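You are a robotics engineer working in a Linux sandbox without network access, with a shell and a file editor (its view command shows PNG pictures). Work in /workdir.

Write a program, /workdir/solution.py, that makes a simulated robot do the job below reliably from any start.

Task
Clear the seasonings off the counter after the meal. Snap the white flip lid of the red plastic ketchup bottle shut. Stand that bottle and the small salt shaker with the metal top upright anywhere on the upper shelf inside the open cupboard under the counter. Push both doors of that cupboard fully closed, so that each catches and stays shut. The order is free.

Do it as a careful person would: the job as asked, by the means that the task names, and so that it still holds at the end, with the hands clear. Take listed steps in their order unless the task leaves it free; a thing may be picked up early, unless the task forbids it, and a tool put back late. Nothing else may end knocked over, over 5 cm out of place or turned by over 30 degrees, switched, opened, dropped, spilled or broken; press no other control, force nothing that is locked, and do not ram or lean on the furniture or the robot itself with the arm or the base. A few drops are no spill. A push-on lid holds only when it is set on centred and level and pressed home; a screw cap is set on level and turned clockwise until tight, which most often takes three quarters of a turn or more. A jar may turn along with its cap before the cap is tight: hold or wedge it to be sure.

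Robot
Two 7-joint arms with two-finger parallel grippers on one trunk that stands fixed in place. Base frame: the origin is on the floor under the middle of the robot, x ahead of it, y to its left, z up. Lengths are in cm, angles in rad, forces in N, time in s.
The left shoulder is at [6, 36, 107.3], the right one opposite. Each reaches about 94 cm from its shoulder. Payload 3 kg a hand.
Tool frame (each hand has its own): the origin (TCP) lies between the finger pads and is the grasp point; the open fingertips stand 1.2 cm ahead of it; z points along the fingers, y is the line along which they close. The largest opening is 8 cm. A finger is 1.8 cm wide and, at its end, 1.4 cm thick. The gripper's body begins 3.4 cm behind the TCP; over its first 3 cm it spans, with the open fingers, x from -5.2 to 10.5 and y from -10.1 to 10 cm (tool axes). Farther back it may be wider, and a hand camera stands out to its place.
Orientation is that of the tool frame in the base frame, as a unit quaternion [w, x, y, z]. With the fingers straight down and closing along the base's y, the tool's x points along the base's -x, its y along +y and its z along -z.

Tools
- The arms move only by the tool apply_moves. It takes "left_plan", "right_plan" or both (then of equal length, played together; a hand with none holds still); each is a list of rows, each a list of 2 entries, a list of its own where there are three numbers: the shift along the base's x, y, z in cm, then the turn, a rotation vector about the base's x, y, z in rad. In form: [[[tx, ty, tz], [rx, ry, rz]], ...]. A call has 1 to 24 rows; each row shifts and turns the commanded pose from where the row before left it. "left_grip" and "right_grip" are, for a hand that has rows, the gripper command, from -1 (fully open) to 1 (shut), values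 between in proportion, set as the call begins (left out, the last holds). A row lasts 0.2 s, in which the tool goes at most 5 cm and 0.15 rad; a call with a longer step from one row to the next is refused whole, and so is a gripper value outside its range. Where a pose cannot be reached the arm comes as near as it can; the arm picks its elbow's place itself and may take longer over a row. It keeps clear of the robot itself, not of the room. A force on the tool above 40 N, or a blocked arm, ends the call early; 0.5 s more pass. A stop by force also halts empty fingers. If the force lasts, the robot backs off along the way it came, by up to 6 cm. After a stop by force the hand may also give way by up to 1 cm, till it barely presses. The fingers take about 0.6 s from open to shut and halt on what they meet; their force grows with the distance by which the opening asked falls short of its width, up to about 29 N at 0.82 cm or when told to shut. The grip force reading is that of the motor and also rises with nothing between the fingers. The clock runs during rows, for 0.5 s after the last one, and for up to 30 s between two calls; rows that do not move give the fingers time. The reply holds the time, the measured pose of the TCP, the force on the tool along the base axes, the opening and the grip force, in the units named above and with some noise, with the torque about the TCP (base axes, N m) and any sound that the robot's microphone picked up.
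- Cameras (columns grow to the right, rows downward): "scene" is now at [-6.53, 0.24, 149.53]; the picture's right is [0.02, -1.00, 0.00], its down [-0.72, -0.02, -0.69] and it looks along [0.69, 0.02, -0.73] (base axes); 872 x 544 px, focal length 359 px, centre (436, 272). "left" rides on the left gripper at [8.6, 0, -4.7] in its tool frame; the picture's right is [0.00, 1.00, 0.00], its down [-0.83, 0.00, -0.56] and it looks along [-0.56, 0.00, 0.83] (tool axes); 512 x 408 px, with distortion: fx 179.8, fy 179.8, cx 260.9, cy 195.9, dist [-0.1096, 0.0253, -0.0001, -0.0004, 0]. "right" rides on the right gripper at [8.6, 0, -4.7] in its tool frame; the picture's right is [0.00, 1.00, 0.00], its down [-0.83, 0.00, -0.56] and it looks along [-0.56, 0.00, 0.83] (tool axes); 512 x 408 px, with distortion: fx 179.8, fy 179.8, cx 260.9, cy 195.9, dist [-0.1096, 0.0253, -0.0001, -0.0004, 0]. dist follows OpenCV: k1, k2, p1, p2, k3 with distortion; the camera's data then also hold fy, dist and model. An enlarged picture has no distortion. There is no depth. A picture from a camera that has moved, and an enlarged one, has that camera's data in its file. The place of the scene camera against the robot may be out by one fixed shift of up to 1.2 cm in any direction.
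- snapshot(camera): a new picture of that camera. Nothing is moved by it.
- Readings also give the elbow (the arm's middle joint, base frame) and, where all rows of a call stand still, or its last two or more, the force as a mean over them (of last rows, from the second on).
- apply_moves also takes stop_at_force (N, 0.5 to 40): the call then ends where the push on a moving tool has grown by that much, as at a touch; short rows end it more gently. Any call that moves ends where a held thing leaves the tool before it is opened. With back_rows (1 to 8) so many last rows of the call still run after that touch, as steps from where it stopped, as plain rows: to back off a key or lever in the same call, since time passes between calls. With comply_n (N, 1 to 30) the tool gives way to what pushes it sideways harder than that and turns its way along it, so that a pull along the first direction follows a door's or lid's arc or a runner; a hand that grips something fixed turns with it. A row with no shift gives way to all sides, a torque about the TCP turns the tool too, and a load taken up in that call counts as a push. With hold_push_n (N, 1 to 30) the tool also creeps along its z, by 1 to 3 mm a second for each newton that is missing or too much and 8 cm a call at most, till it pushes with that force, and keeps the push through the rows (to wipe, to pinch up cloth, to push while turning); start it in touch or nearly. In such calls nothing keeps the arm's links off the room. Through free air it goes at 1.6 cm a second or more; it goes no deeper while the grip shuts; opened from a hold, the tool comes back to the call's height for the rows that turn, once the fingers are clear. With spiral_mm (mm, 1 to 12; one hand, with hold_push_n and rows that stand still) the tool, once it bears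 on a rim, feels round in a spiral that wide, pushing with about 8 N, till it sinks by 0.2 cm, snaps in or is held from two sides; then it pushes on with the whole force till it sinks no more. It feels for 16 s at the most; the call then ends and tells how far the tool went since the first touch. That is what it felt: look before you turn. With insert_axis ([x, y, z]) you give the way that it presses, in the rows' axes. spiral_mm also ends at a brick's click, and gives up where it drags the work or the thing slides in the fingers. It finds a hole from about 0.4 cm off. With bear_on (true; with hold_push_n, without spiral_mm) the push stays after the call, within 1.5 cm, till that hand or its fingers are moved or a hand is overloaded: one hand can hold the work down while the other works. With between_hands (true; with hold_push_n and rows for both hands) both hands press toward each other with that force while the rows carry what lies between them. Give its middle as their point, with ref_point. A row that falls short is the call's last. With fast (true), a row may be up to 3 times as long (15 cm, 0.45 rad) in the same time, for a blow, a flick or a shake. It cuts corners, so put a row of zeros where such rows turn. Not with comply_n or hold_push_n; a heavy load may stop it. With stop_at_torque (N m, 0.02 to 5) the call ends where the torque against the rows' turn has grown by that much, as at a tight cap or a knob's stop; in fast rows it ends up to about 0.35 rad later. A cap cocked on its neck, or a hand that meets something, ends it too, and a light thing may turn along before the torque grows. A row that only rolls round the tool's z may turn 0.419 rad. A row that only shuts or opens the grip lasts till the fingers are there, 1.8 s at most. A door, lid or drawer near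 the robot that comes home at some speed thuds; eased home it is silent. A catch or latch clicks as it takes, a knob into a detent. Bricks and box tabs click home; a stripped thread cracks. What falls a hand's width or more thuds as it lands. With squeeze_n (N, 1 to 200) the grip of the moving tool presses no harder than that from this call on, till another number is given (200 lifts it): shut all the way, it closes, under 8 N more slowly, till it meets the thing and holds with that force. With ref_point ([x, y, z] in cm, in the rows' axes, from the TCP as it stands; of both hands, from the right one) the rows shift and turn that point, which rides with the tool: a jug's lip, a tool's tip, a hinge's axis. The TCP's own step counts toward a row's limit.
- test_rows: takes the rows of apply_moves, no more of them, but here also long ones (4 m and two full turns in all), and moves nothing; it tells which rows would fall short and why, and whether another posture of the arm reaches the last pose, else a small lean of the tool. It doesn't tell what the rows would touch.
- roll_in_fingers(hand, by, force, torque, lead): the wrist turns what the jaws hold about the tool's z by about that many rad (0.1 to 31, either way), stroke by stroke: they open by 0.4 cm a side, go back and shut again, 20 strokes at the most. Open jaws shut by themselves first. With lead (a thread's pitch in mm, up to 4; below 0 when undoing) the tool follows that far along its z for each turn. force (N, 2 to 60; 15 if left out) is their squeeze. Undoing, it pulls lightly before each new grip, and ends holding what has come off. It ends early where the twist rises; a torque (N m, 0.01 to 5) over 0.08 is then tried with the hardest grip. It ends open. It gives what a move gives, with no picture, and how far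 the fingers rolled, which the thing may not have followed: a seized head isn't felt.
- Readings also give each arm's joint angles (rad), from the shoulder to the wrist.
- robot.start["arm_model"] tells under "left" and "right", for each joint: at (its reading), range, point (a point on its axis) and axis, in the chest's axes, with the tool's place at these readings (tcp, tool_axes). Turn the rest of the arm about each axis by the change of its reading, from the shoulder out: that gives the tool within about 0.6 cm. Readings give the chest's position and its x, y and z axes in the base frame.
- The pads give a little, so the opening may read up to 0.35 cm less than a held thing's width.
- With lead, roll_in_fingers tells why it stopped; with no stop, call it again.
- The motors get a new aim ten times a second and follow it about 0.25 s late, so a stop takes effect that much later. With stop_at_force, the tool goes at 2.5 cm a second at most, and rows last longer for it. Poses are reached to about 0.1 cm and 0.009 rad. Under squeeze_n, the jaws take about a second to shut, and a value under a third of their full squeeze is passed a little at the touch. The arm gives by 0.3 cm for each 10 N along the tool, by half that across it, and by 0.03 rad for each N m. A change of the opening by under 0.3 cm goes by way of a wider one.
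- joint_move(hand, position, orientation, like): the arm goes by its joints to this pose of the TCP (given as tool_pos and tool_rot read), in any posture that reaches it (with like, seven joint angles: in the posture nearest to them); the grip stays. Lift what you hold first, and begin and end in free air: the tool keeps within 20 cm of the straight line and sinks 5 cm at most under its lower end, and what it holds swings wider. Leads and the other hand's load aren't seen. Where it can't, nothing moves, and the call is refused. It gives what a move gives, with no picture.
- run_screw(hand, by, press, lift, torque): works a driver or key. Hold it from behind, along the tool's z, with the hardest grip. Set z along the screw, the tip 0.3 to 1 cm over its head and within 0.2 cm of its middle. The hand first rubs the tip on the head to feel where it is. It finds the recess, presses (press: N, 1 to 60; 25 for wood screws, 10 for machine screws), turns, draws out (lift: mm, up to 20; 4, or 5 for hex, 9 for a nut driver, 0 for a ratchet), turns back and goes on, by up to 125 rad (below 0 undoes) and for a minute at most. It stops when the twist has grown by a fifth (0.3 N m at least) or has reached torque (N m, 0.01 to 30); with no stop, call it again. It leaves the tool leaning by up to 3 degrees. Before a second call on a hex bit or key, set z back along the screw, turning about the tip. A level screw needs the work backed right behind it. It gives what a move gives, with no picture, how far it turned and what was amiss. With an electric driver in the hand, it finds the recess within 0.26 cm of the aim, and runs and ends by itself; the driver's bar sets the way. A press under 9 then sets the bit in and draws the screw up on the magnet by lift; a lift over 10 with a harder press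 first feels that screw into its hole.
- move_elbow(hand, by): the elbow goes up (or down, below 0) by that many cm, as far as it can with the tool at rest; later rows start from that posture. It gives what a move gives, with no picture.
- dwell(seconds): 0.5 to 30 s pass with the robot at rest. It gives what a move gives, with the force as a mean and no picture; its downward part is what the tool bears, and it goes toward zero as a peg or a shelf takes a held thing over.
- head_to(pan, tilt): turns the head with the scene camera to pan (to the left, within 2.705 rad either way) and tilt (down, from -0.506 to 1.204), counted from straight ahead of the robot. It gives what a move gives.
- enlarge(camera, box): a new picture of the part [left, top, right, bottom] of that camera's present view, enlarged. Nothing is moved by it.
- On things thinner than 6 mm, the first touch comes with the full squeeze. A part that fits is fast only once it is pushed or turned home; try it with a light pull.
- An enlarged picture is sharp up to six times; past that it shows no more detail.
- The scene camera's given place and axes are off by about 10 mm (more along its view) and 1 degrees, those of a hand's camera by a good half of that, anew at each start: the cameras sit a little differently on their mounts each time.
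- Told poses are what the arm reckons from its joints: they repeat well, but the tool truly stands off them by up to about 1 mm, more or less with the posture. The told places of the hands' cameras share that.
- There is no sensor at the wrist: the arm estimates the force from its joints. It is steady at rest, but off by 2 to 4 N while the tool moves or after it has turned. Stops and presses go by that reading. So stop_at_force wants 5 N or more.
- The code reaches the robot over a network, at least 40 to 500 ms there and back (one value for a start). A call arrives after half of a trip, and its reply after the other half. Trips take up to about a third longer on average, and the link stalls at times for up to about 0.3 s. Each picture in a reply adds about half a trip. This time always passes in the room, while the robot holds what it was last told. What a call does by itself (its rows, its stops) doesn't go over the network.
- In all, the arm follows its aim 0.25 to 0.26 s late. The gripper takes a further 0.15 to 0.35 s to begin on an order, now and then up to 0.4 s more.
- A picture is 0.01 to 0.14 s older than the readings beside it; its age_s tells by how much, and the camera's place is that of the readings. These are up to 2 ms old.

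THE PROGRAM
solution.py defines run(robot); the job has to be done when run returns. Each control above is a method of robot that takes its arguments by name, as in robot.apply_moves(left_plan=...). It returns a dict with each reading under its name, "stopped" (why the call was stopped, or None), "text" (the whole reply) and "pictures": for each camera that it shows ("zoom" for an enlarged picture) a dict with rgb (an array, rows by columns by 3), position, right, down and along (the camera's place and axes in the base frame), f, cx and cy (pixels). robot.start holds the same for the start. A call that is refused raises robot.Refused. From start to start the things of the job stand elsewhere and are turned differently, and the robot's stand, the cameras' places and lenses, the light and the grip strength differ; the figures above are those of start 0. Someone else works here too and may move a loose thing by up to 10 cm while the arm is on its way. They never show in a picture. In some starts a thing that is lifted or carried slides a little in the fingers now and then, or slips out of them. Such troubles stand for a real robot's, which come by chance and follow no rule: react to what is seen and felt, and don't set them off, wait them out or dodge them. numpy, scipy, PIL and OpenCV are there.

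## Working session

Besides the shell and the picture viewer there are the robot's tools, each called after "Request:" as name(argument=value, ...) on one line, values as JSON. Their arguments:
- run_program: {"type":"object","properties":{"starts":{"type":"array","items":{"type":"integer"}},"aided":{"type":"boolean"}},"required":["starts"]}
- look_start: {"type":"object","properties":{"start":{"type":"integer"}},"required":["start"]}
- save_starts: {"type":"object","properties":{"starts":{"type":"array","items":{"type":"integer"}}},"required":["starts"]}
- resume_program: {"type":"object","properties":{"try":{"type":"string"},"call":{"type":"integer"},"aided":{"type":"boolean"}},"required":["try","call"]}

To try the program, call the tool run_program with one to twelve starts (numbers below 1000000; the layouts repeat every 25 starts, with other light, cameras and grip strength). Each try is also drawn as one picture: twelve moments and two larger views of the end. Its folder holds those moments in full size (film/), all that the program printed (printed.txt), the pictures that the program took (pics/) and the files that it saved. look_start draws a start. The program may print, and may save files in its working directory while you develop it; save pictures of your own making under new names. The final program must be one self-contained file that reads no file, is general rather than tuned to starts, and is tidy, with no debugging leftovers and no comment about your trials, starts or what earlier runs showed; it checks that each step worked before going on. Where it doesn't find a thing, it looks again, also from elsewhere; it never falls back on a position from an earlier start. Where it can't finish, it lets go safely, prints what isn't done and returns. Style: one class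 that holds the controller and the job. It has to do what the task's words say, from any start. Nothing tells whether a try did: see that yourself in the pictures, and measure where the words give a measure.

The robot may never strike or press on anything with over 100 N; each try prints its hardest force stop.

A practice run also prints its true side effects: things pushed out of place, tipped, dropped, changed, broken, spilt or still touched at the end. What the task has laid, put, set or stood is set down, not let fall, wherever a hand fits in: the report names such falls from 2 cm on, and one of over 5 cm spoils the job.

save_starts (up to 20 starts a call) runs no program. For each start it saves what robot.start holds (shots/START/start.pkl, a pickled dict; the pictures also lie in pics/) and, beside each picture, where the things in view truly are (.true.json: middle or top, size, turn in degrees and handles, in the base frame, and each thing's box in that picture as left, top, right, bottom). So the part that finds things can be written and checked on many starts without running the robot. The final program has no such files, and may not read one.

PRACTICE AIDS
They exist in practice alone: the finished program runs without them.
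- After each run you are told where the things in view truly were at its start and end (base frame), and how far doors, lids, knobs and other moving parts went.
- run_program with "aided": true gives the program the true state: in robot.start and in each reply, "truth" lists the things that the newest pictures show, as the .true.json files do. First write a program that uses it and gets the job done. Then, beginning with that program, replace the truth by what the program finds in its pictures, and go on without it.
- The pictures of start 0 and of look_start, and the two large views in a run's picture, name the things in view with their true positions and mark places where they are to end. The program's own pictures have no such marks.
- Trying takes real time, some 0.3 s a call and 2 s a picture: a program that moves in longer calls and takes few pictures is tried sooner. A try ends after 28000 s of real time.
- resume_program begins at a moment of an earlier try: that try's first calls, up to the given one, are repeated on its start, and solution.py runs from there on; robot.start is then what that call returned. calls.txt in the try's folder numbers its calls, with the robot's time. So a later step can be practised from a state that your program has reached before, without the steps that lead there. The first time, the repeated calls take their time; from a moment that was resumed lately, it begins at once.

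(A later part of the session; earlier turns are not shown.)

View /workdir/runs/044_start1000/film.png

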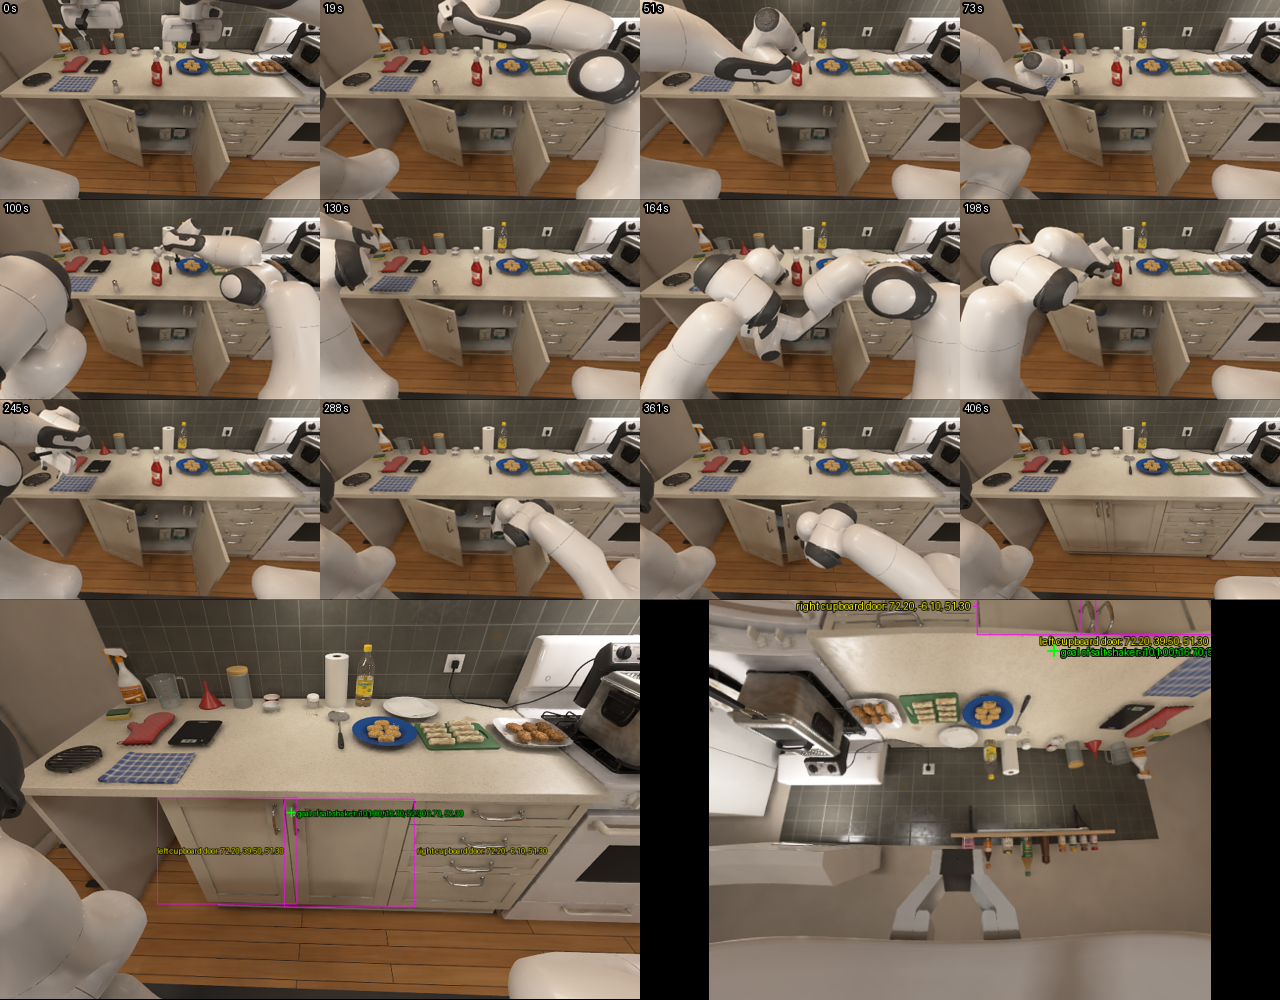

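View /workdir/runs/044_start1002/film.png

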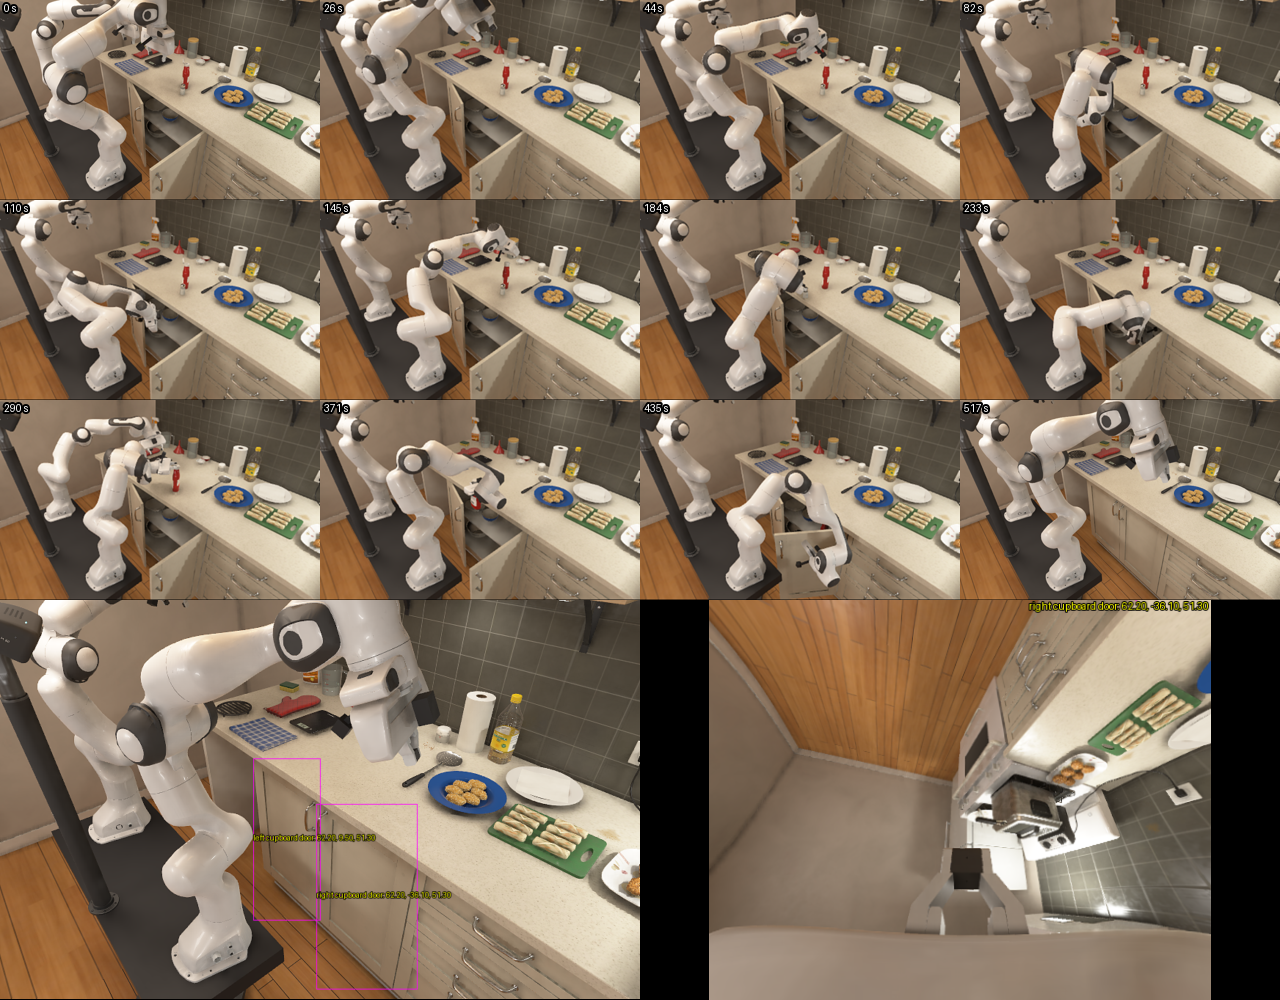

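View /workdir/runs/044_start1007/film.png

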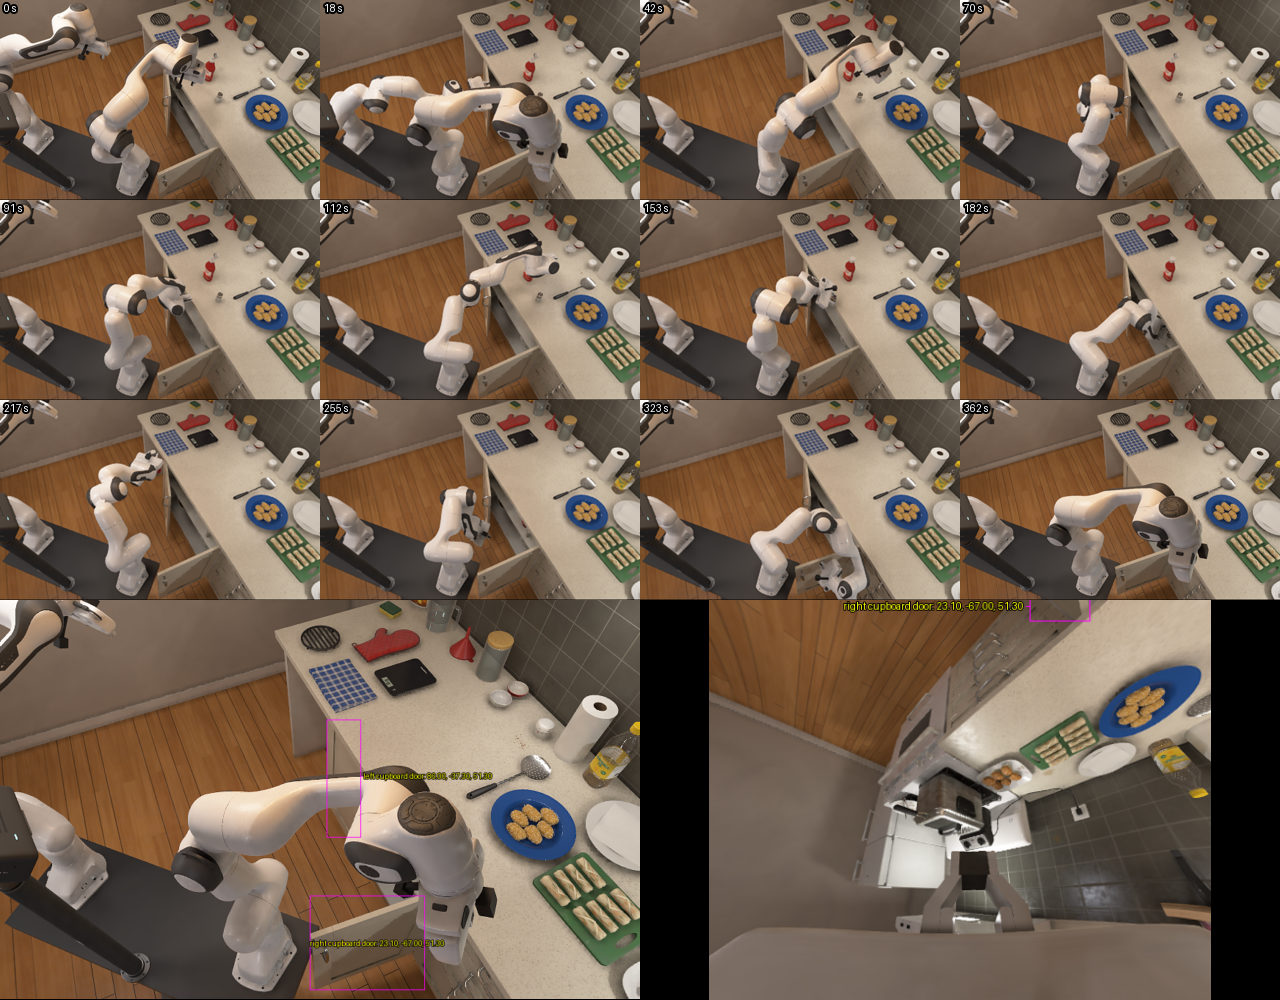

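```bash
cd /workdir; ls runs/044_start1000 runs/044_start1000/film; ls runs/044_start1000/pics | grep png | tr '\n' ' '; echo; ls runs/044_start1002/pics | grep png | tr '\n' ' '
```

```text
runs/044_start1000:
calls.txt
film
film.png
pics
printed.txt
solution.py

runs/044_start1000/film:
00_0s.png
01_19s.png
02_51s.png
03_73s.png
04_100s.png
05_130s.png
06_164s.png
07_198s.png
08_245s.png
09_288s.png
10_361s.png
11_406s.png
000_left.png 000_right.png 000_scene.png 005_right.png 011_right.png 015_right.png 021_left.png 025_left.png 029_left.png 032_left.png 033_zoom.png 036_left.png 037_zoom.png 041_left.png 046_left.png 051_left.png 061_right.png 077_left.png 081_left.png 083_left.png 085_left.png 087_left.png 099_right.png 100_zoom.png 105_right.png 106_zoom.png 121_left.png 124_left.png 127_left.png 129_left.png 131_left.png 133_left.png 139_left.png 141_left.png 143_left.png 145_left.png 156_left.png 171_right.png 174_right.png 176_right.png 178_right.png 180_right.png 188_right.png 190_right.png 192_right.png 194_right.png 205_right.png 
000_left.png 000_right.png 000_scene.png 005_left.png 011_left.png 015_left.png 024_right.png 030_right.png 035_right.png 038_right.png 039_zoom.png 043_right.png 044_zoom.png 052_right.png 059_right.png 065_right.png 073_right.png 086_right.png 089_right.png 091_right.png 094_right.png 099_left.png 100_zoom.png 105_left.png 106_zoom.png 118_right.png 121_right.png 124_right.png 126_right.png 128_right.png 130_right.png 138_right.png 140_right.png 142_right.png 145_right.png 156_right.png 164_right.png 167_right.png 169_right.png 172_right.png 177_left.png 178_zoom.png 182_left.png 183_zoom.png 200_right.png 201_zoom.png 205_right.png 206_zoom.png 209_right.png 220_right.png 223_right.png 225_right.png 227_right.png 229_right.png 237_right.png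 239_right.png 241_right.png 243_right.png 254_right.png 
```

```bash
cd /workdir; python - <<'EOF'
from PIL import Image
fs=['runs/044_start1000/pics/194_right.png','runs/044_start1000/pics/205_right.png','runs/044_start1002/pics/145_right.png','runs/044_start1002/pics/243_right.png','runs/044_start1002/pics/254_right.png','runs/044_start1002/pics/237_right.png']
W=Image.new('RGB',(512*3,408*2))
for i,f in enumerate(fs): W.paste(Image.open(f).convert('RGB'),(512*(i%3),408*(i//3)))
W.save('/tmp/chk.png')
EOF
```

```text
(no output)
```

View /tmp/chk.png

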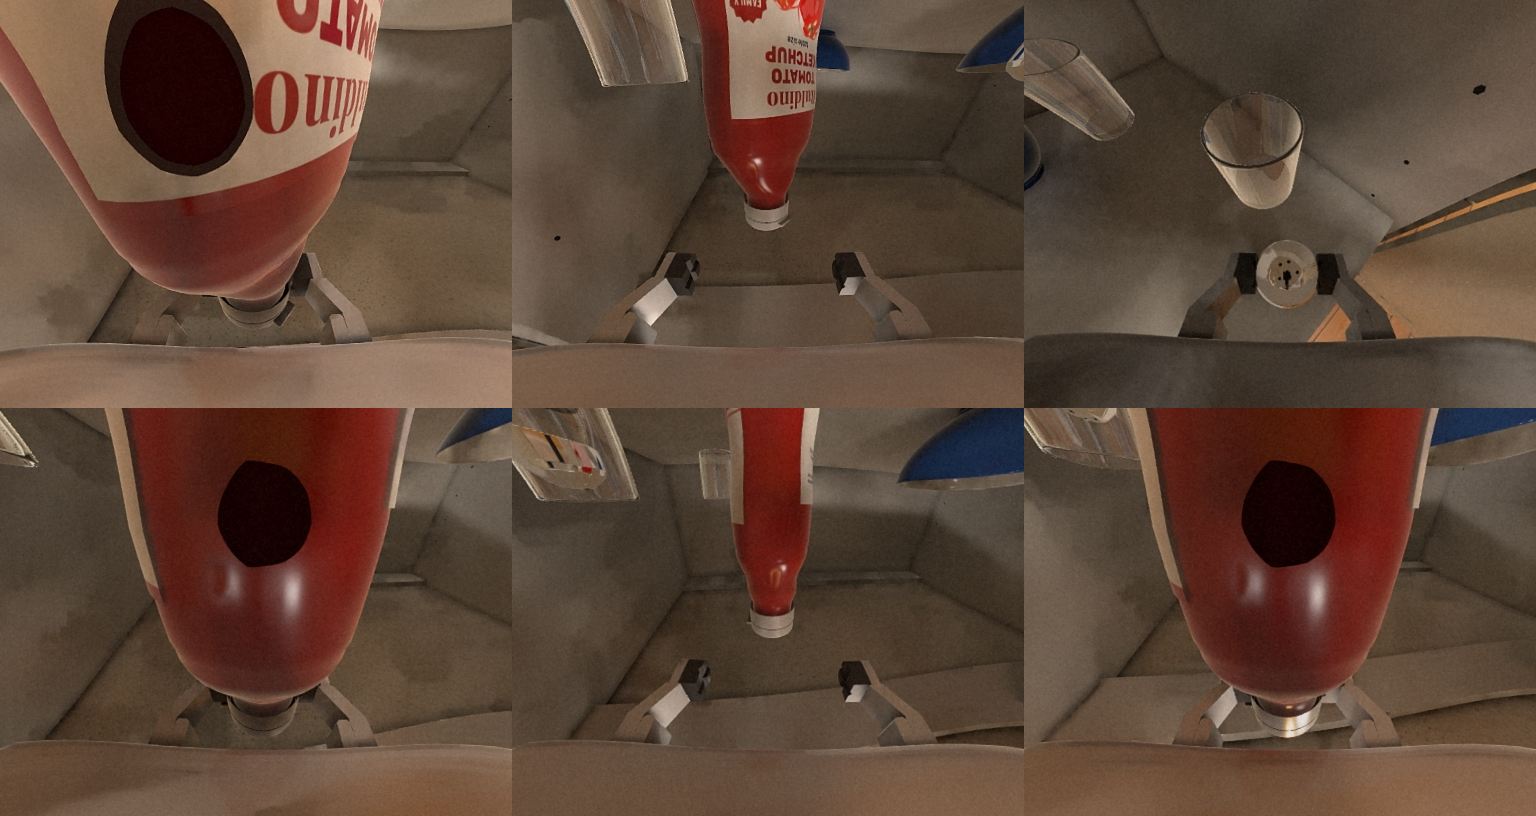

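View /workdir/runs/044_start1002/pics/156_right.png

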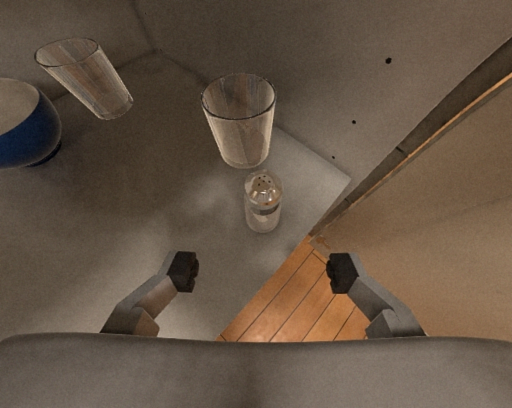

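Request:
run_program(starts=[1012,1013,1014,1015,1016,1017,1018,1019,1020,1021,1022,1023], aided=false)

```text
start 1012: the program ran to its end; ended at 363 s after 171 calls; force stops 0; side effects: none; picture: runs/045_start1012/film.png
truly, at the start (base frame, cm): tomato ketchup bottle flip lid middle [92.1, 24.6, 113.0], turned to 100.0 degrees (shut 0.0, open 150.0); tomato ketchup bottle middle [92.1, 21.9, 101.2], turned 1.0 degrees; salt shaker middle [79.4, 27.5, 95.8], turned -104.0 degrees; left cupboard door middle [59.3, 55.5, 51.3], turned to 20.0 degrees (shut 0.0, open 108.0); right cupboard door middle [43.5, -13.0, 51.3], turned to 90.0 degrees (shut 0.0, open 108.0)
truly, at the end (base frame, cm): tomato ketchup bottle flip lid middle [76.5, 7.3, 72.3], turned to -0.0 degrees (shut 0.0, open 150.0); tomato ketchup bottle middle [76.5, 7.4, 62.0], turned 64.0 degrees; top cupboard shelf top [96.0, 31.7, 52.3], turned -90.0 degrees; salt shaker middle [73.9, 17.1, 56.7], turned -102.0 degrees; left cupboard door middle [67.2, 54.5, 51.3], turned to -0.0 degrees (shut 0.0, open 108.0); right cupboard door middle [67.2, 8.9, 51.3], turned to -0.0 degrees (shut 0.0, open 108.0)
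truly, parts that move: tomato ketchup bottle flip lid turns from 0 (shut) to 150 (open) degrees: 100 at the start, -0 to 100 on the way, -0 at the end; left cupboard door turns from 0 (shut) to 108 (open) degrees: 20 at the start, -0 to 20 on the way, -0 at the end; right cupboard door turns from 0 (shut) to 108 (open) degrees: 90 at the start, 0 to 90 on the way, -0 at the end; kitchen scale tare button slides from 0 (shut) to 2 (open) mm: -0 at the start, -0 to -0 on the way, -0 at the end; dial turns from 0 (shut) to 355 (open) degrees: 0 at the start, 0 to 0 on the way, 0 at the end
The job is done.

start 1013: the program ran to its end; ended at 298 s after 159 calls; force stops 0; side effects: none; picture: runs/045_start1013/film.png
truly, at the start (base frame, cm): tomato ketchup bottle flip lid middle [77.5, 39.0, 113.0], turned to 100.0 degrees (shut 0.0, open 150.0); tomato ketchup bottle middle [79.2, 41.1, 101.2], turned 142.0 degrees; salt shaker middle [91.8, 26.0, 95.8], turned 36.0 degrees; left cupboard door middle [64.3, 40.5, 51.3], turned to 20.0 degrees (shut 0.0, open 108.0); right cupboard door middle [48.5, -28.0, 51.3], turned to 90.0 degrees (shut 0.0, open 108.0)
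truly, at the end (base frame, cm): tomato ketchup bottle flip lid middle [81.0, -1.2, 72.3], turned to -0.0 degrees (shut 0.0, open 150.0); tomato ketchup bottle middle [81.0, -1.2, 62.0], turned 103.0 degrees; top cupboard shelf top [101.0, 16.7, 52.3], turned -90.0 degrees; salt shaker middle [78.8, 9.5, 56.7], turned 28.0 degrees; left cupboard door middle [72.2, 39.5, 51.3], turned to -0.0 degrees (shut 0.0, open 108.0); right cupboard door middle [72.2, -6.1, 51.3], turned to -0.0 degrees (shut 0.0, open 108.0)
truly, parts that move: tomato ketchup bottle flip lid turns from 0 (shut) to 150 (open) degrees: 100 at the start, -0 to 100 on the way, -0 at the end; left cupboard door turns from 0 (shut) to 108 (open) degrees: 20 at the start, -0 to 20 on the way, -0 at the end; right cupboard door turns from 0 (shut) to 108 (open) degrees: 90 at the start, 0 to 90 on the way, -0 at the end; kitchen scale tare button slides from 0 (shut) to 2 (open) mm: -0 at the start, -0 to -0 on the way, -0 at the end
The job is done.

start 1014: the program ran to its end; ended at 407 s after 178 calls; force stops 0; side effects: none; picture: runs/045_start1014/film.png
truly, at the start (base frame, cm): tomato ketchup bottle flip lid middle [74.9, 37.8, 113.0], turned to 100.0 degrees (shut 0.0, open 150.0); tomato ketchup bottle middle [77.6, 37.6, 101.2], turned 85.0 degrees; salt shaker middle [86.1, -1.7, 95.8], turned -29.0 degrees; left cupboard door middle [38.0, 24.7, 51.3], turned to 20.0 degrees (shut 0.0, open 108.0); right cupboard door middle [75.3, -35.0, 51.3], turned to 90.0 degrees (shut 0.0, open 108.0)
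truly, at the end (base frame, cm): tomato ketchup bottle flip lid middle [77.4, 9.0, 72.3], turned to -0.0 degrees (shut 0.0, open 150.0); tomato ketchup bottle middle [77.4, 9.0, 62.0], turned 77.0 degrees; salt shaker middle [68.7, 14.9, 56.7], turned 35.0 degrees; left cupboard door middle [44.3, 29.5, 51.3], turned to -0.0 degrees (shut 0.0, open 108.0); right cupboard door middle [76.6, -2.8, 51.3], turned to -0.0 degrees (shut 0.0, open 108.0)
truly, parts that move: tomato ketchup bottle flip lid turns from 0 (shut) to 150 (open) degrees: 100 at the start, -0 to 100 on the way, -0 at the end; left cupboard door turns from 0 (shut) to 108 (open) degrees: 20 at the start, -0 to 46.2 on the way, -0 at the end; right cupboard door turns from 0 (shut) to 108 (open) degrees: 90 at the start, 0 to 90 on the way, -0 at the end; kitchen scale tare button slides from 0 (shut) to 2 (open) mm: -0 at the start, -0 to -0 on the way, -0 at the end; dial turns from 0 (shut) to 355 (open) degrees: 0 at the start, 0 to 0 on the way, 0 at the end
The job is done.

start 1015: the program ran to its end; ended at 472 s after 193 calls; force stops 0; side effects: none; picture: runs/045_start1015/film.png
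truly, at the start (base frame, cm): tomato ketchup bottle flip lid middle [87.7, 11.0, 113.0], turned to 100.0 degrees (shut 0.0, open 150.0); tomato ketchup bottle middle [89.9, 9.4, 101.2], turned 53.0 degrees; salt shaker middle [66.7, -44.3, 95.8], turned 167.0 degrees; left cupboard door middle [54.3, 10.5, 51.3], turned to 20.0 degrees (shut 0.0, open 108.0); right cupboard door middle [38.5, -58.0, 51.3], turned to 90.0 degrees (shut 0.0, open 108.0)
truly, at the end (base frame, cm): tomato ketchup bottle flip lid middle [69.7, -21.2, 72.3], turned to -0.0 degrees (shut 0.0, open 150.0); tomato ketchup bottle middle [69.7, -21.2, 62.0], turned 42.0 degrees; top cupboard shelf top [91.0, -13.3, 52.3], turned -90.0 degrees; salt shaker middle [70.0, -45.0, 56.7], turned -165.0 degrees; left cupboard door middle [62.2, 9.5, 51.3], turned to -0.0 degrees (shut 0.0, open 108.0); right cupboard door middle [62.2, -36.1, 51.3], turned to -0.0 degrees (shut 0.0, open 108.0)
truly, parts that move: tomato ketchup bottle flip lid turns from 0 (shut) to 150 (open) degrees: 100 at the start, -0 to 100 on the way, -0 at the end; left cupboard door turns from 0 (shut) to 108 (open) degrees: 20 at the start, -0 to 54.8 on the way, -0 at the end; right cupboard door turns from 0 (shut) to 108 (open) degrees: 90 at the start, 0 to 90 on the way, -0 at the end; kitchen scale tare button slides from 0 (shut) to 2 (open) mm: -0 at the start, -0 to -0 on the way, -0 at the end
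The job is done.

start 1016: the program ran to its end; ended at 307 s after 166 calls; force stops 0; side effects: none; picture: runs/045_start1016/film.png
truly, at the start (base frame, cm): tomato ketchup bottle flip lid middle [42.3, 85.4, 113.0], turned to 100.0 degrees (shut 0.0, open 150.0); tomato ketchup bottle middle [45.0, 85.7, 101.2], turned 96.0 degrees; top cupboard shelf top [33.3, 101.0, 52.3], turned 0.0 degrees; salt shaker middle [33.1, 92.8, 95.8], turned -25.0 degrees; left cupboard door middle [9.5, 64.3, 51.3], turned to 20.0 degrees (shut 0.0, open 108.0); right cupboard door middle [78.0, 48.5, 51.3], turned to 90.0 degrees (shut 0.0, open 108.0)
truly, at the end (base frame, cm): tomato ketchup bottle flip lid middle [53.9, 80.9, 72.3], turned to -0.0 degrees (shut 0.0, open 150.0); tomato ketchup bottle middle [53.9, 80.9, 62.0], turned -158.0 degrees; top cupboard shelf top [33.3, 101.0, 52.3], turned 0.0 degrees; salt shaker middle [40.2, 79.4, 56.7], turned 151.0 degrees; left cupboard door middle [10.5, 72.2, 51.3], turned to -0.0 degrees (shut 0.0, open 108.0); right cupboard door middle [56.1, 72.2, 51.3], turned to -0.0 degrees (shut 0.0, open 108.0)
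truly, parts that move: tomato ketchup bottle flip lid turns from 0 (shut) to 150 (open) degrees: 100 at the start, -0 to 100 on the way, -0 at the end; left cupboard door turns from 0 (shut) to 108 (open) degrees: 20 at the start, -0 to 20 on the way, -0 at the end; right cupboard door turns from 0 (shut) to 108 (open) degrees: 90 at the start, 0 to 90 on the way, -0 at the end; kitchen scale tare button slides from 0 (shut) to 2 (open) mm: -0 at the start, -0 to -0 on the way, -0 at the end; dial turns from 0 (shut) to 355 (open) degrees: 0 at the start, 0 to 0 on the way, 0 at the end
The job is done.

start 1017: the program ran to its end; ended at 388 s after 181 calls; force stops 0; side effects: none; picture: runs/045_start1017/film.png
truly, at the start (base frame, cm): tomato ketchup bottle flip lid middle [50.4, 49.8, 113.0], turned to 100.0 degrees (shut 0.0, open 150.0); tomato ketchup bottle middle [47.8, 50.6, 101.2], turned -108.0 degrees; salt shaker middle [78.5, 40.6, 95.8], turned -72.0 degrees; left cupboard door middle [38.0, 31.7, 51.3], turned to 20.0 degrees (shut 0.0, open 108.0); right cupboard door middle [75.3, -27.9, 51.3], turned to 90.0 degrees (shut 0.0, open 108.0); tea towel middle [31.0, 60.7, 91.7], its own corners [[34.1, 44.3, 91.5], [34.6, 44.6, 91.7], [33.9, 45.3, 91.8], [33.6, 45.2, 91.9]], 26% lying open
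truly, at the end (base frame, cm): tomato ketchup bottle flip lid middle [76.6, 16.6, 72.3], turned to -0.0 degrees (shut 0.0, open 150.0); tomato ketchup bottle middle [76.6, 16.5, 62.0], turned -169.0 degrees; salt shaker middle [67.9, 22.3, 56.7], turned -87.0 degrees; left cupboard door middle [44.3, 36.5, 51.3], turned to -0.0 degrees (shut 0.0, open 108.0); right cupboard door middle [76.6, 4.3, 51.3], turned to -0.0 degrees (shut 0.0, open 108.0)
truly, parts that move: tomato ketchup bottle flip lid turns from 0 (shut) to 150 (open) degrees: 100 at the start, -0 to 100 on the way, -0 at the end; left cupboard door turns from 0 (shut) to 108 (open) degrees: 20 at the start, -0 to 50.3 on the way, -0 at the end; right cupboard door turns from 0 (shut) to 108 (open) degrees: 90 at the start, 0 to 90 on the way, -0 at the end; kitchen scale tare button slides from 0 (shut) to 2 (open) mm: -0 at the start, -0 to -0 on the way, -0 at the end; dial turns from 0 (shut) to 355 (open) degrees: 0 at the start, 0 to 0 on the way, 0 at the end
The job is done.

start 1018: the program ran to its end; ended at 369 s after 202 calls; force stops 0; side effects: none; picture: runs/045_start1018/film.png
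truly, at the start (base frame, cm): tomato ketchup bottle flip lid middle [48.8, 62.3, 113.0], turned to 100.0 degrees (shut 0.0, open 150.0); tomato ketchup bottle middle [47.4, 59.9, 101.2], turned -29.0 degrees; top cupboard shelf top [66.7, 83.2, 52.3], turned -45.0 degrees; salt shaker middle [68.6, 43.0, 95.8], turned -35.0 degrees; left cupboard door middle [23.9, 74.2, 51.3], turned to 20.0 degrees (shut 0.0, open 108.0); right cupboard door middle [61.2, 14.5, 51.3], turned to 90.0 degrees (shut 0.0, open 108.0)
truly, at the end (base frame, cm): tomato ketchup bottle flip lid middle [69.3, 52.4, 72.3], turned to -0.0 degrees (shut 0.0, open 150.0); tomato ketchup bottle middle [69.3, 52.4, 62.0], turned -29.0 degrees; top cupboard shelf top [66.7, 83.2, 52.3], turned -45.0 degrees; salt shaker middle [57.2, 61.3, 56.7], turned -20.0 degrees; left cupboard door middle [30.2, 79.0, 51.3], turned to -0.0 degrees (shut 0.0, open 108.0); right cupboard door middle [62.4, 46.7, 51.3], turned to -0.0 degrees (shut 0.0, open 108.0)
truly, parts that move: tomato ketchup bottle flip lid turns from 0 (shut) to 150 (open) degrees: 100 at the start, -0 to 100 on the way, -0 at the end; left cupboard door turns from 0 (shut) to 108 (open) degrees: 20 at the start, -0 to 20 on the way, -0 at the end; right cupboard door turns from 0 (shut) to 108 (open) degrees: 90 at the start, 0 to 90 on the way, -0 at the end; kitchen scale tare button slides from 0 (shut) to 2 (open) mm: -0 at the start, -0 to -0 on the way, -0 at the end
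Trouble while trying to put the bottle and the shaker on the shelf: the shaker slid in the fingers
The job is done.

start 1019: the program ran to its end; ended at 448 s after 218 calls; force stops 0; side effects: none; picture: runs/045_start1019/film.png
truly, at the start (base frame, cm): tomato ketchup bottle flip lid middle [60.4, 22.6, 113.0], turned to 100.0 degrees (shut 0.0, open 150.0); tomato ketchup bottle middle [63.0, 23.4, 101.2], turned 107.0 degrees; salt shaker middle [89.4, 8.2, 95.8], turned 130.0 degrees; left cupboard door middle [45.1, 10.5, 51.3], turned to 20.0 degrees (shut 0.0, open 108.0); right cupboard door middle [82.4, -49.1, 51.3], turned to 90.0 degrees (shut 0.0, open 108.0)
truly, at the end (base frame, cm): tomato ketchup bottle middle [83.6, -4.5, 62.0], turned 81.0 degrees; salt shaker middle [74.9, 0.6, 56.7], turned 89.0 degrees; left cupboard door middle [51.4, 15.3, 51.3], turned to -0.0 degrees (shut 0.0, open 108.0); right cupboard door middle [83.6, -16.9, 51.3], turned to -0.0 degrees (shut 0.0, open 108.0)
truly, parts that move: tomato ketchup bottle flip lid turns from 0 (shut) to 150 (open) degrees: 100 at the start, -0 to 100 on the way, -0 at the end; left cupboard door turns from 0 (shut) to 108 (open) degrees: 20 at the start, -0 to 54.9 on the way, -0 at the end; right cupboard door turns from 0 (shut) to 108 (open) degrees: 90 at the start, 0 to 90 on the way, -0 at the end; kitchen scale tare button slides from 0 (shut) to 2 (open) mm: -0 at the start, -0 to -0 on the way, -0 at the end; dial turns from 0 (shut) to 355 (open) degrees: 0 at the start, 0 to 0 on the way, 0 at the end
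The job is done.

start 1020: the program ran to its end; ended at 409 s after 187 calls; force stops 0; side effects: none; picture: runs/045_start1020/film.png
truly, at the start (base frame, cm): tomato ketchup bottle flip lid middle [92.1, -7.3, 113.0], turned to 100.0 degrees (shut 0.0, open 150.0); tomato ketchup bottle middle [90.2, -5.4, 101.2], turned -135.0 degrees; salt shaker middle [75.5, -12.0, 95.8], turned 109.0 degrees; left cupboard door middle [59.3, -4.5, 51.3], turned to 20.0 degrees (shut 0.0, open 108.0); right cupboard door middle [43.5, -73.0, 51.3], turned to 90.0 degrees (shut 0.0, open 108.0)
truly, at the end (base frame, cm): tomato ketchup bottle flip lid middle [75.8, -49.6, 72.3], turned to -0.0 degrees (shut 0.0, open 150.0); tomato ketchup bottle middle [75.8, -49.6, 62.0], turned 177.0 degrees; salt shaker middle [74.0, -59.8, 56.7], turned 47.0 degrees; left cupboard door middle [67.2, -5.5, 51.3], turned to -0.0 degrees (shut 0.0, open 108.0); right cupboard door middle [67.2, -51.1, 51.3], turned to -0.0 degrees (shut 0.0, open 108.0)
truly, parts that move: tomato ketchup bottle flip lid turns from 0 (shut) to 150 (open) degrees: 100 at the start, -0 to 100 on the way, -0 at the end; left cupboard door turns from 0 (shut) to 108 (open) degrees: 20 at the start, -0 to 20 on the way, -0 at the end; right cupboard door turns from 0 (shut) to 108 (open) degrees: 90 at the start, 0 to 90 on the way, -0 at the end; kitchen scale tare button slides from 0 (shut) to 2 (open) mm: -0 at the start, -0 to -0 on the way, -0 at the end
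The job is done.

start 1021: the program ran to its end; ended at 398 s after 170 calls; force stops 0; side effects: none; picture: runs/045_start1021/film.png
truly, at the start (base frame, cm): tomato ketchup bottle flip lid middle [75.1, 18.3, 113.0], turned to 100.0 degrees (shut 0.0, open 150.0); tomato ketchup bottle middle [75.0, 15.6, 101.2], turned -3.0 degrees; salt shaker middle [66.3, 7.5, 95.8], turned 109.0 degrees; left cupboard door middle [59.3, 55.5, 51.3], turned to 20.0 degrees (shut 0.0, open 108.0); right cupboard door middle [43.5, -13.0, 51.3], turned to 90.0 degrees (shut 0.0, open 108.0)
truly, at the end (base frame, cm): tomato ketchup bottle flip lid middle [76.1, 6.1, 72.3], turned to -0.0 degrees (shut 0.0, open 150.0); tomato ketchup bottle middle [76.1, 6.1, 62.0], turned 104.0 degrees; salt shaker middle [73.8, 17.1, 56.7], turned 98.0 degrees; left cupboard door middle [67.2, 54.5, 51.3], turned to -0.0 degrees (shut 0.0, open 108.0); right cupboard door middle [67.2, 8.9, 51.3], turned to -0.0 degrees (shut 0.0, open 108.0)
truly, parts that move: tomato ketchup bottle flip lid turns from 0 (shut) to 150 (open) degrees: 100 at the start, -0 to 100 on the way, -0 at the end; left cupboard door turns from 0 (shut) to 108 (open) degrees: 20 at the start, -0 to 20 on the way, -0 at the end; right cupboard door turns from 0 (shut) to 108 (open) degrees: 90 at the start, 0 to 90 on the way, -0 at the end; kitchen scale tare button slides from 0 (shut) to 2 (open) mm: -0 at the start, -0 to -0 on the way, -0 at the end
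The job is done.

start 1022: the program ran to its end; ended at 339 s after 176 calls; force stops 0; side effects: none; picture: runs/045_start1022/film.png
truly, at the start (base frame, cm): tomato ketchup bottle flip lid middle [60.7, 78.1, 113.0], turned to 100.0 degrees (shut 0.0, open 150.0); tomato ketchup bottle middle [60.9, 75.3, 101.2], turned 2.0 degrees; top cupboard shelf top [73.7, 83.3, 52.3], turned -45.0 degrees; salt shaker middle [70.0, 63.2, 95.8], turned -133.0 degrees; left cupboard door middle [30.9, 74.2, 51.3], turned to 20.0 degrees (shut 0.0, open 108.0); right cupboard door middle [68.2, 14.6, 51.3], turned to 90.0 degrees (shut 0.0, open 108.0)
truly, at the end (base frame, cm): tomato ketchup bottle flip lid middle [77.2, 51.2, 72.3], turned to -0.0 degrees (shut 0.0, open 150.0); tomato ketchup bottle middle [77.2, 51.2, 62.0], turned -22.0 degrees; top cupboard shelf top [73.7, 83.3, 52.3], turned -45.0 degrees; salt shaker middle [66.6, 60.8, 56.7], turned -107.0 degrees; left cupboard door middle [37.2, 79.0, 51.3], turned to -0.0 degrees (shut 0.0, open 108.0); right cupboard door middle [69.5, 46.8, 51.3], turned to -0.0 degrees (shut 0.0, open 108.0)
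truly, parts that move: tomato ketchup bottle flip lid turns from 0 (shut) to 150 (open) degrees: 100 at the start, -0 to 100 on the way, -0 at the end; left cupboard door turns from 0 (shut) to 108 (open) degrees: 20 at the start, -0 to 20 on the way, -0 at the end; right cupboard door turns from 0 (shut) to 108 (open) degrees: 90 at the start, 0 to 90 on the way, -0 at the end; kitchen scale tare button slides from 0 (shut) to 2 (open) mm: -0 at the start, -0 to -0 on the way, -0 at the end
The job is done.

start 1023: the program ran to its end; ended at 372 s after 196 calls; force stops 0; side effects: none; picture: runs/045_start1023/film.png
truly, at the start (base frame, cm): tomato ketchup bottle flip lid middle [78.7, -0.2, 113.0], turned to 100.0 degrees (shut 0.0, open 150.0); tomato ketchup bottle middle [81.4, 0.2, 101.2], turned 98.0 degrees; salt shaker middle [61.5, -28.4, 95.8], turned -38.0 degrees; left cupboard door middle [49.3, 5.5, 51.3], turned to 20.0 degrees (shut 0.0, open 108.0); right cupboard door middle [33.5, -63.0, 51.3], turned to 90.0 degrees (shut 0.0, open 108.0)
truly, at the end (base frame, cm): tomato ketchup bottle flip lid middle [67.3, -41.1, 72.3], turned to -0.0 degrees (shut 0.0, open 150.0); tomato ketchup bottle middle [67.3, -41.1, 62.0], turned 73.0 degrees; salt shaker middle [63.9, -51.4, 56.7], turned -38.0 degrees; left cupboard door middle [57.2, 4.5, 51.3], turned to -0.0 degrees (shut 0.0, open 108.0); right cupboard door middle [34.7, -56.4, 51.3], turned to 73.3 degrees (shut 0.0, open 108.0)
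truly, parts that move: tomato ketchup bottle flip lid turns from 0 (shut) to 150 (open) degrees: 100 at the start, -0 to 100 on the way, -0 at the end; left cupboard door turns from 0 (shut) to 108 (open) degrees: 20 at the start, -0 to 20 on the way, -0 at the end; right cupboard door turns from 0 (shut) to 108 (open) degrees: 90 at the start, 73.2 to 90 on the way, 73.3 at the end; kitchen scale tare button slides from 0 (shut) to 2 (open) mm: -0 at the start, -0 to -0 on the way, -0 at the end; second drawer slides from 0 (shut) to 475 (open) mm: 0 at the start, 0 to 0 on the way, 0 at the end
Trouble while trying to shut the right door: the right door is blocked at 74 degrees
Trouble while trying to shut the right door: the right door is blocked at 73 degrees
Trouble while trying to shut the right door: the right door is blocked at 74 degrees
Not done: shut the right door
```

Request:
run_program(starts=[1024], aided=false)

```text
start 1024: the program ran to its end; ended at 356 s after 169 calls; force stops 0; side effects: none; picture: runs/046_start1024/film.png
truly, at the start (base frame, cm): tomato ketchup bottle flip lid middle [77.9, 19.4, 113.0], turned to 100.0 degrees (shut 0.0, open 150.0); tomato ketchup bottle middle [80.0, 21.1, 101.2], turned 129.0 degrees; salt shaker middle [83.3, -31.7, 95.8], turned 65.0 degrees; left cupboard door middle [69.3, 15.5, 51.3], turned to 20.0 degrees (shut 0.0, open 108.0); right cupboard door middle [53.5, -53.0, 51.3], turned to 90.0 degrees (shut 0.0, open 108.0)
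truly, at the end (base frame, cm): tomato ketchup bottle flip lid middle [86.4, -26.3, 72.3], turned to -0.0 degrees (shut 0.0, open 150.0); tomato ketchup bottle middle [86.4, -26.3, 62.0], turned 55.0 degrees; salt shaker middle [83.6, -35.9, 56.7], turned 46.0 degrees; left cupboard door middle [77.2, 14.5, 51.3], turned to -0.0 degrees (shut 0.0, open 108.0); right cupboard door middle [77.2, -31.1, 51.3], turned to -0.0 degrees (shut 0.0, open 108.0)
truly, parts that move: tomato ketchup bottle flip lid turns from 0 (shut) to 150 (open) degrees: 100 at the start, -0 to 100 on the way, -0 at the end; left cupboard door turns from 0 (shut) to 108 (open) degrees: 20 at the start, -0 to 20 on the way, -0 at the end; right cupboard door turns from 0 (shut) to 108 (open) degrees: 90 at the start, 0 to 90 on the way, -0 at the end; kitchen scale tare button slides from 0 (shut) to 2 (open) mm: -0 at the start, -0 to -0 on the way, -0 at the end
The job is done.
```

View /workdir/runs/045_start1023/film.png

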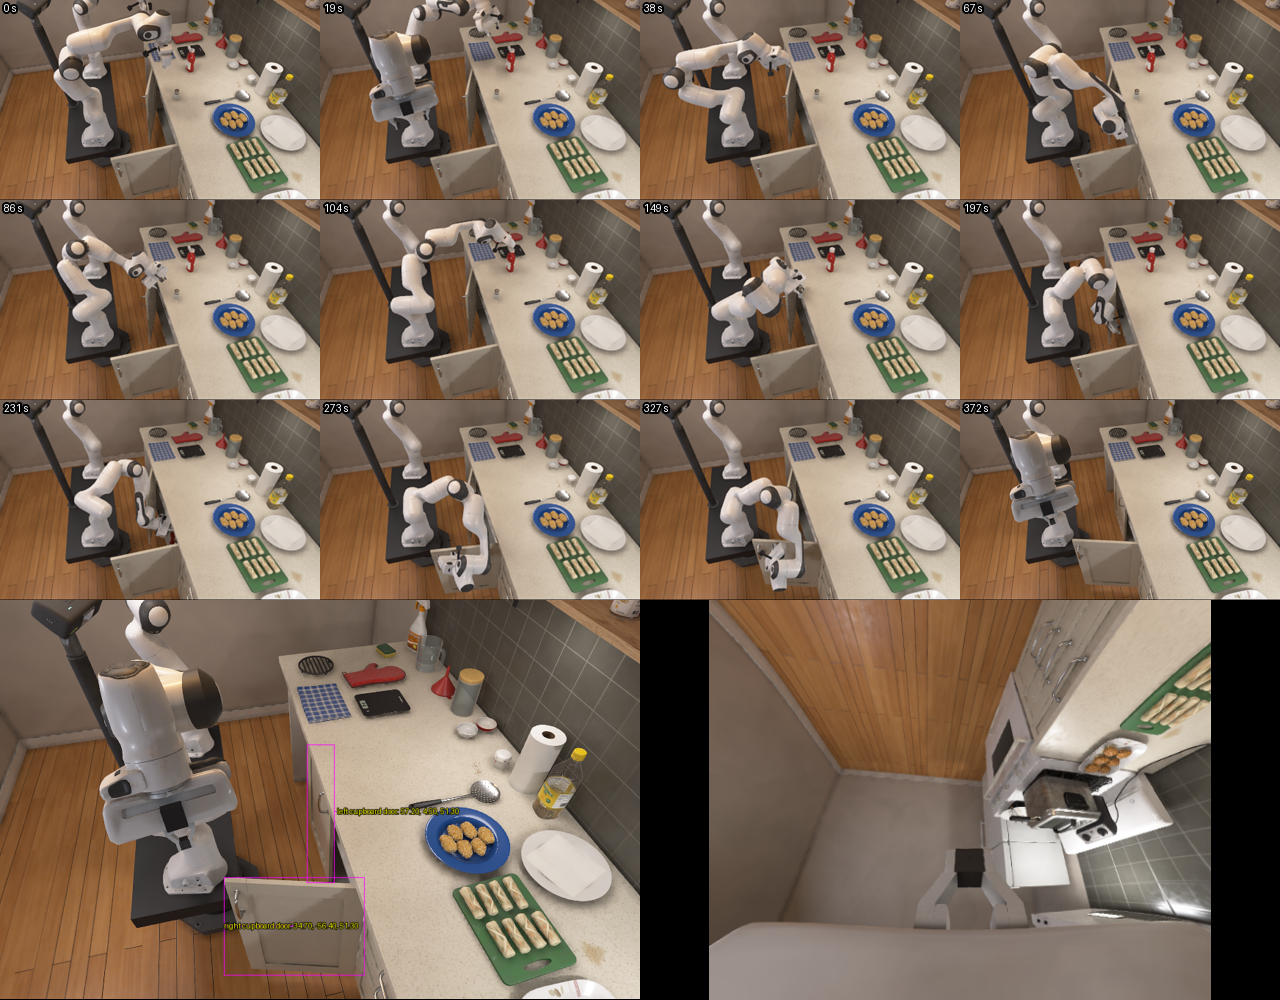

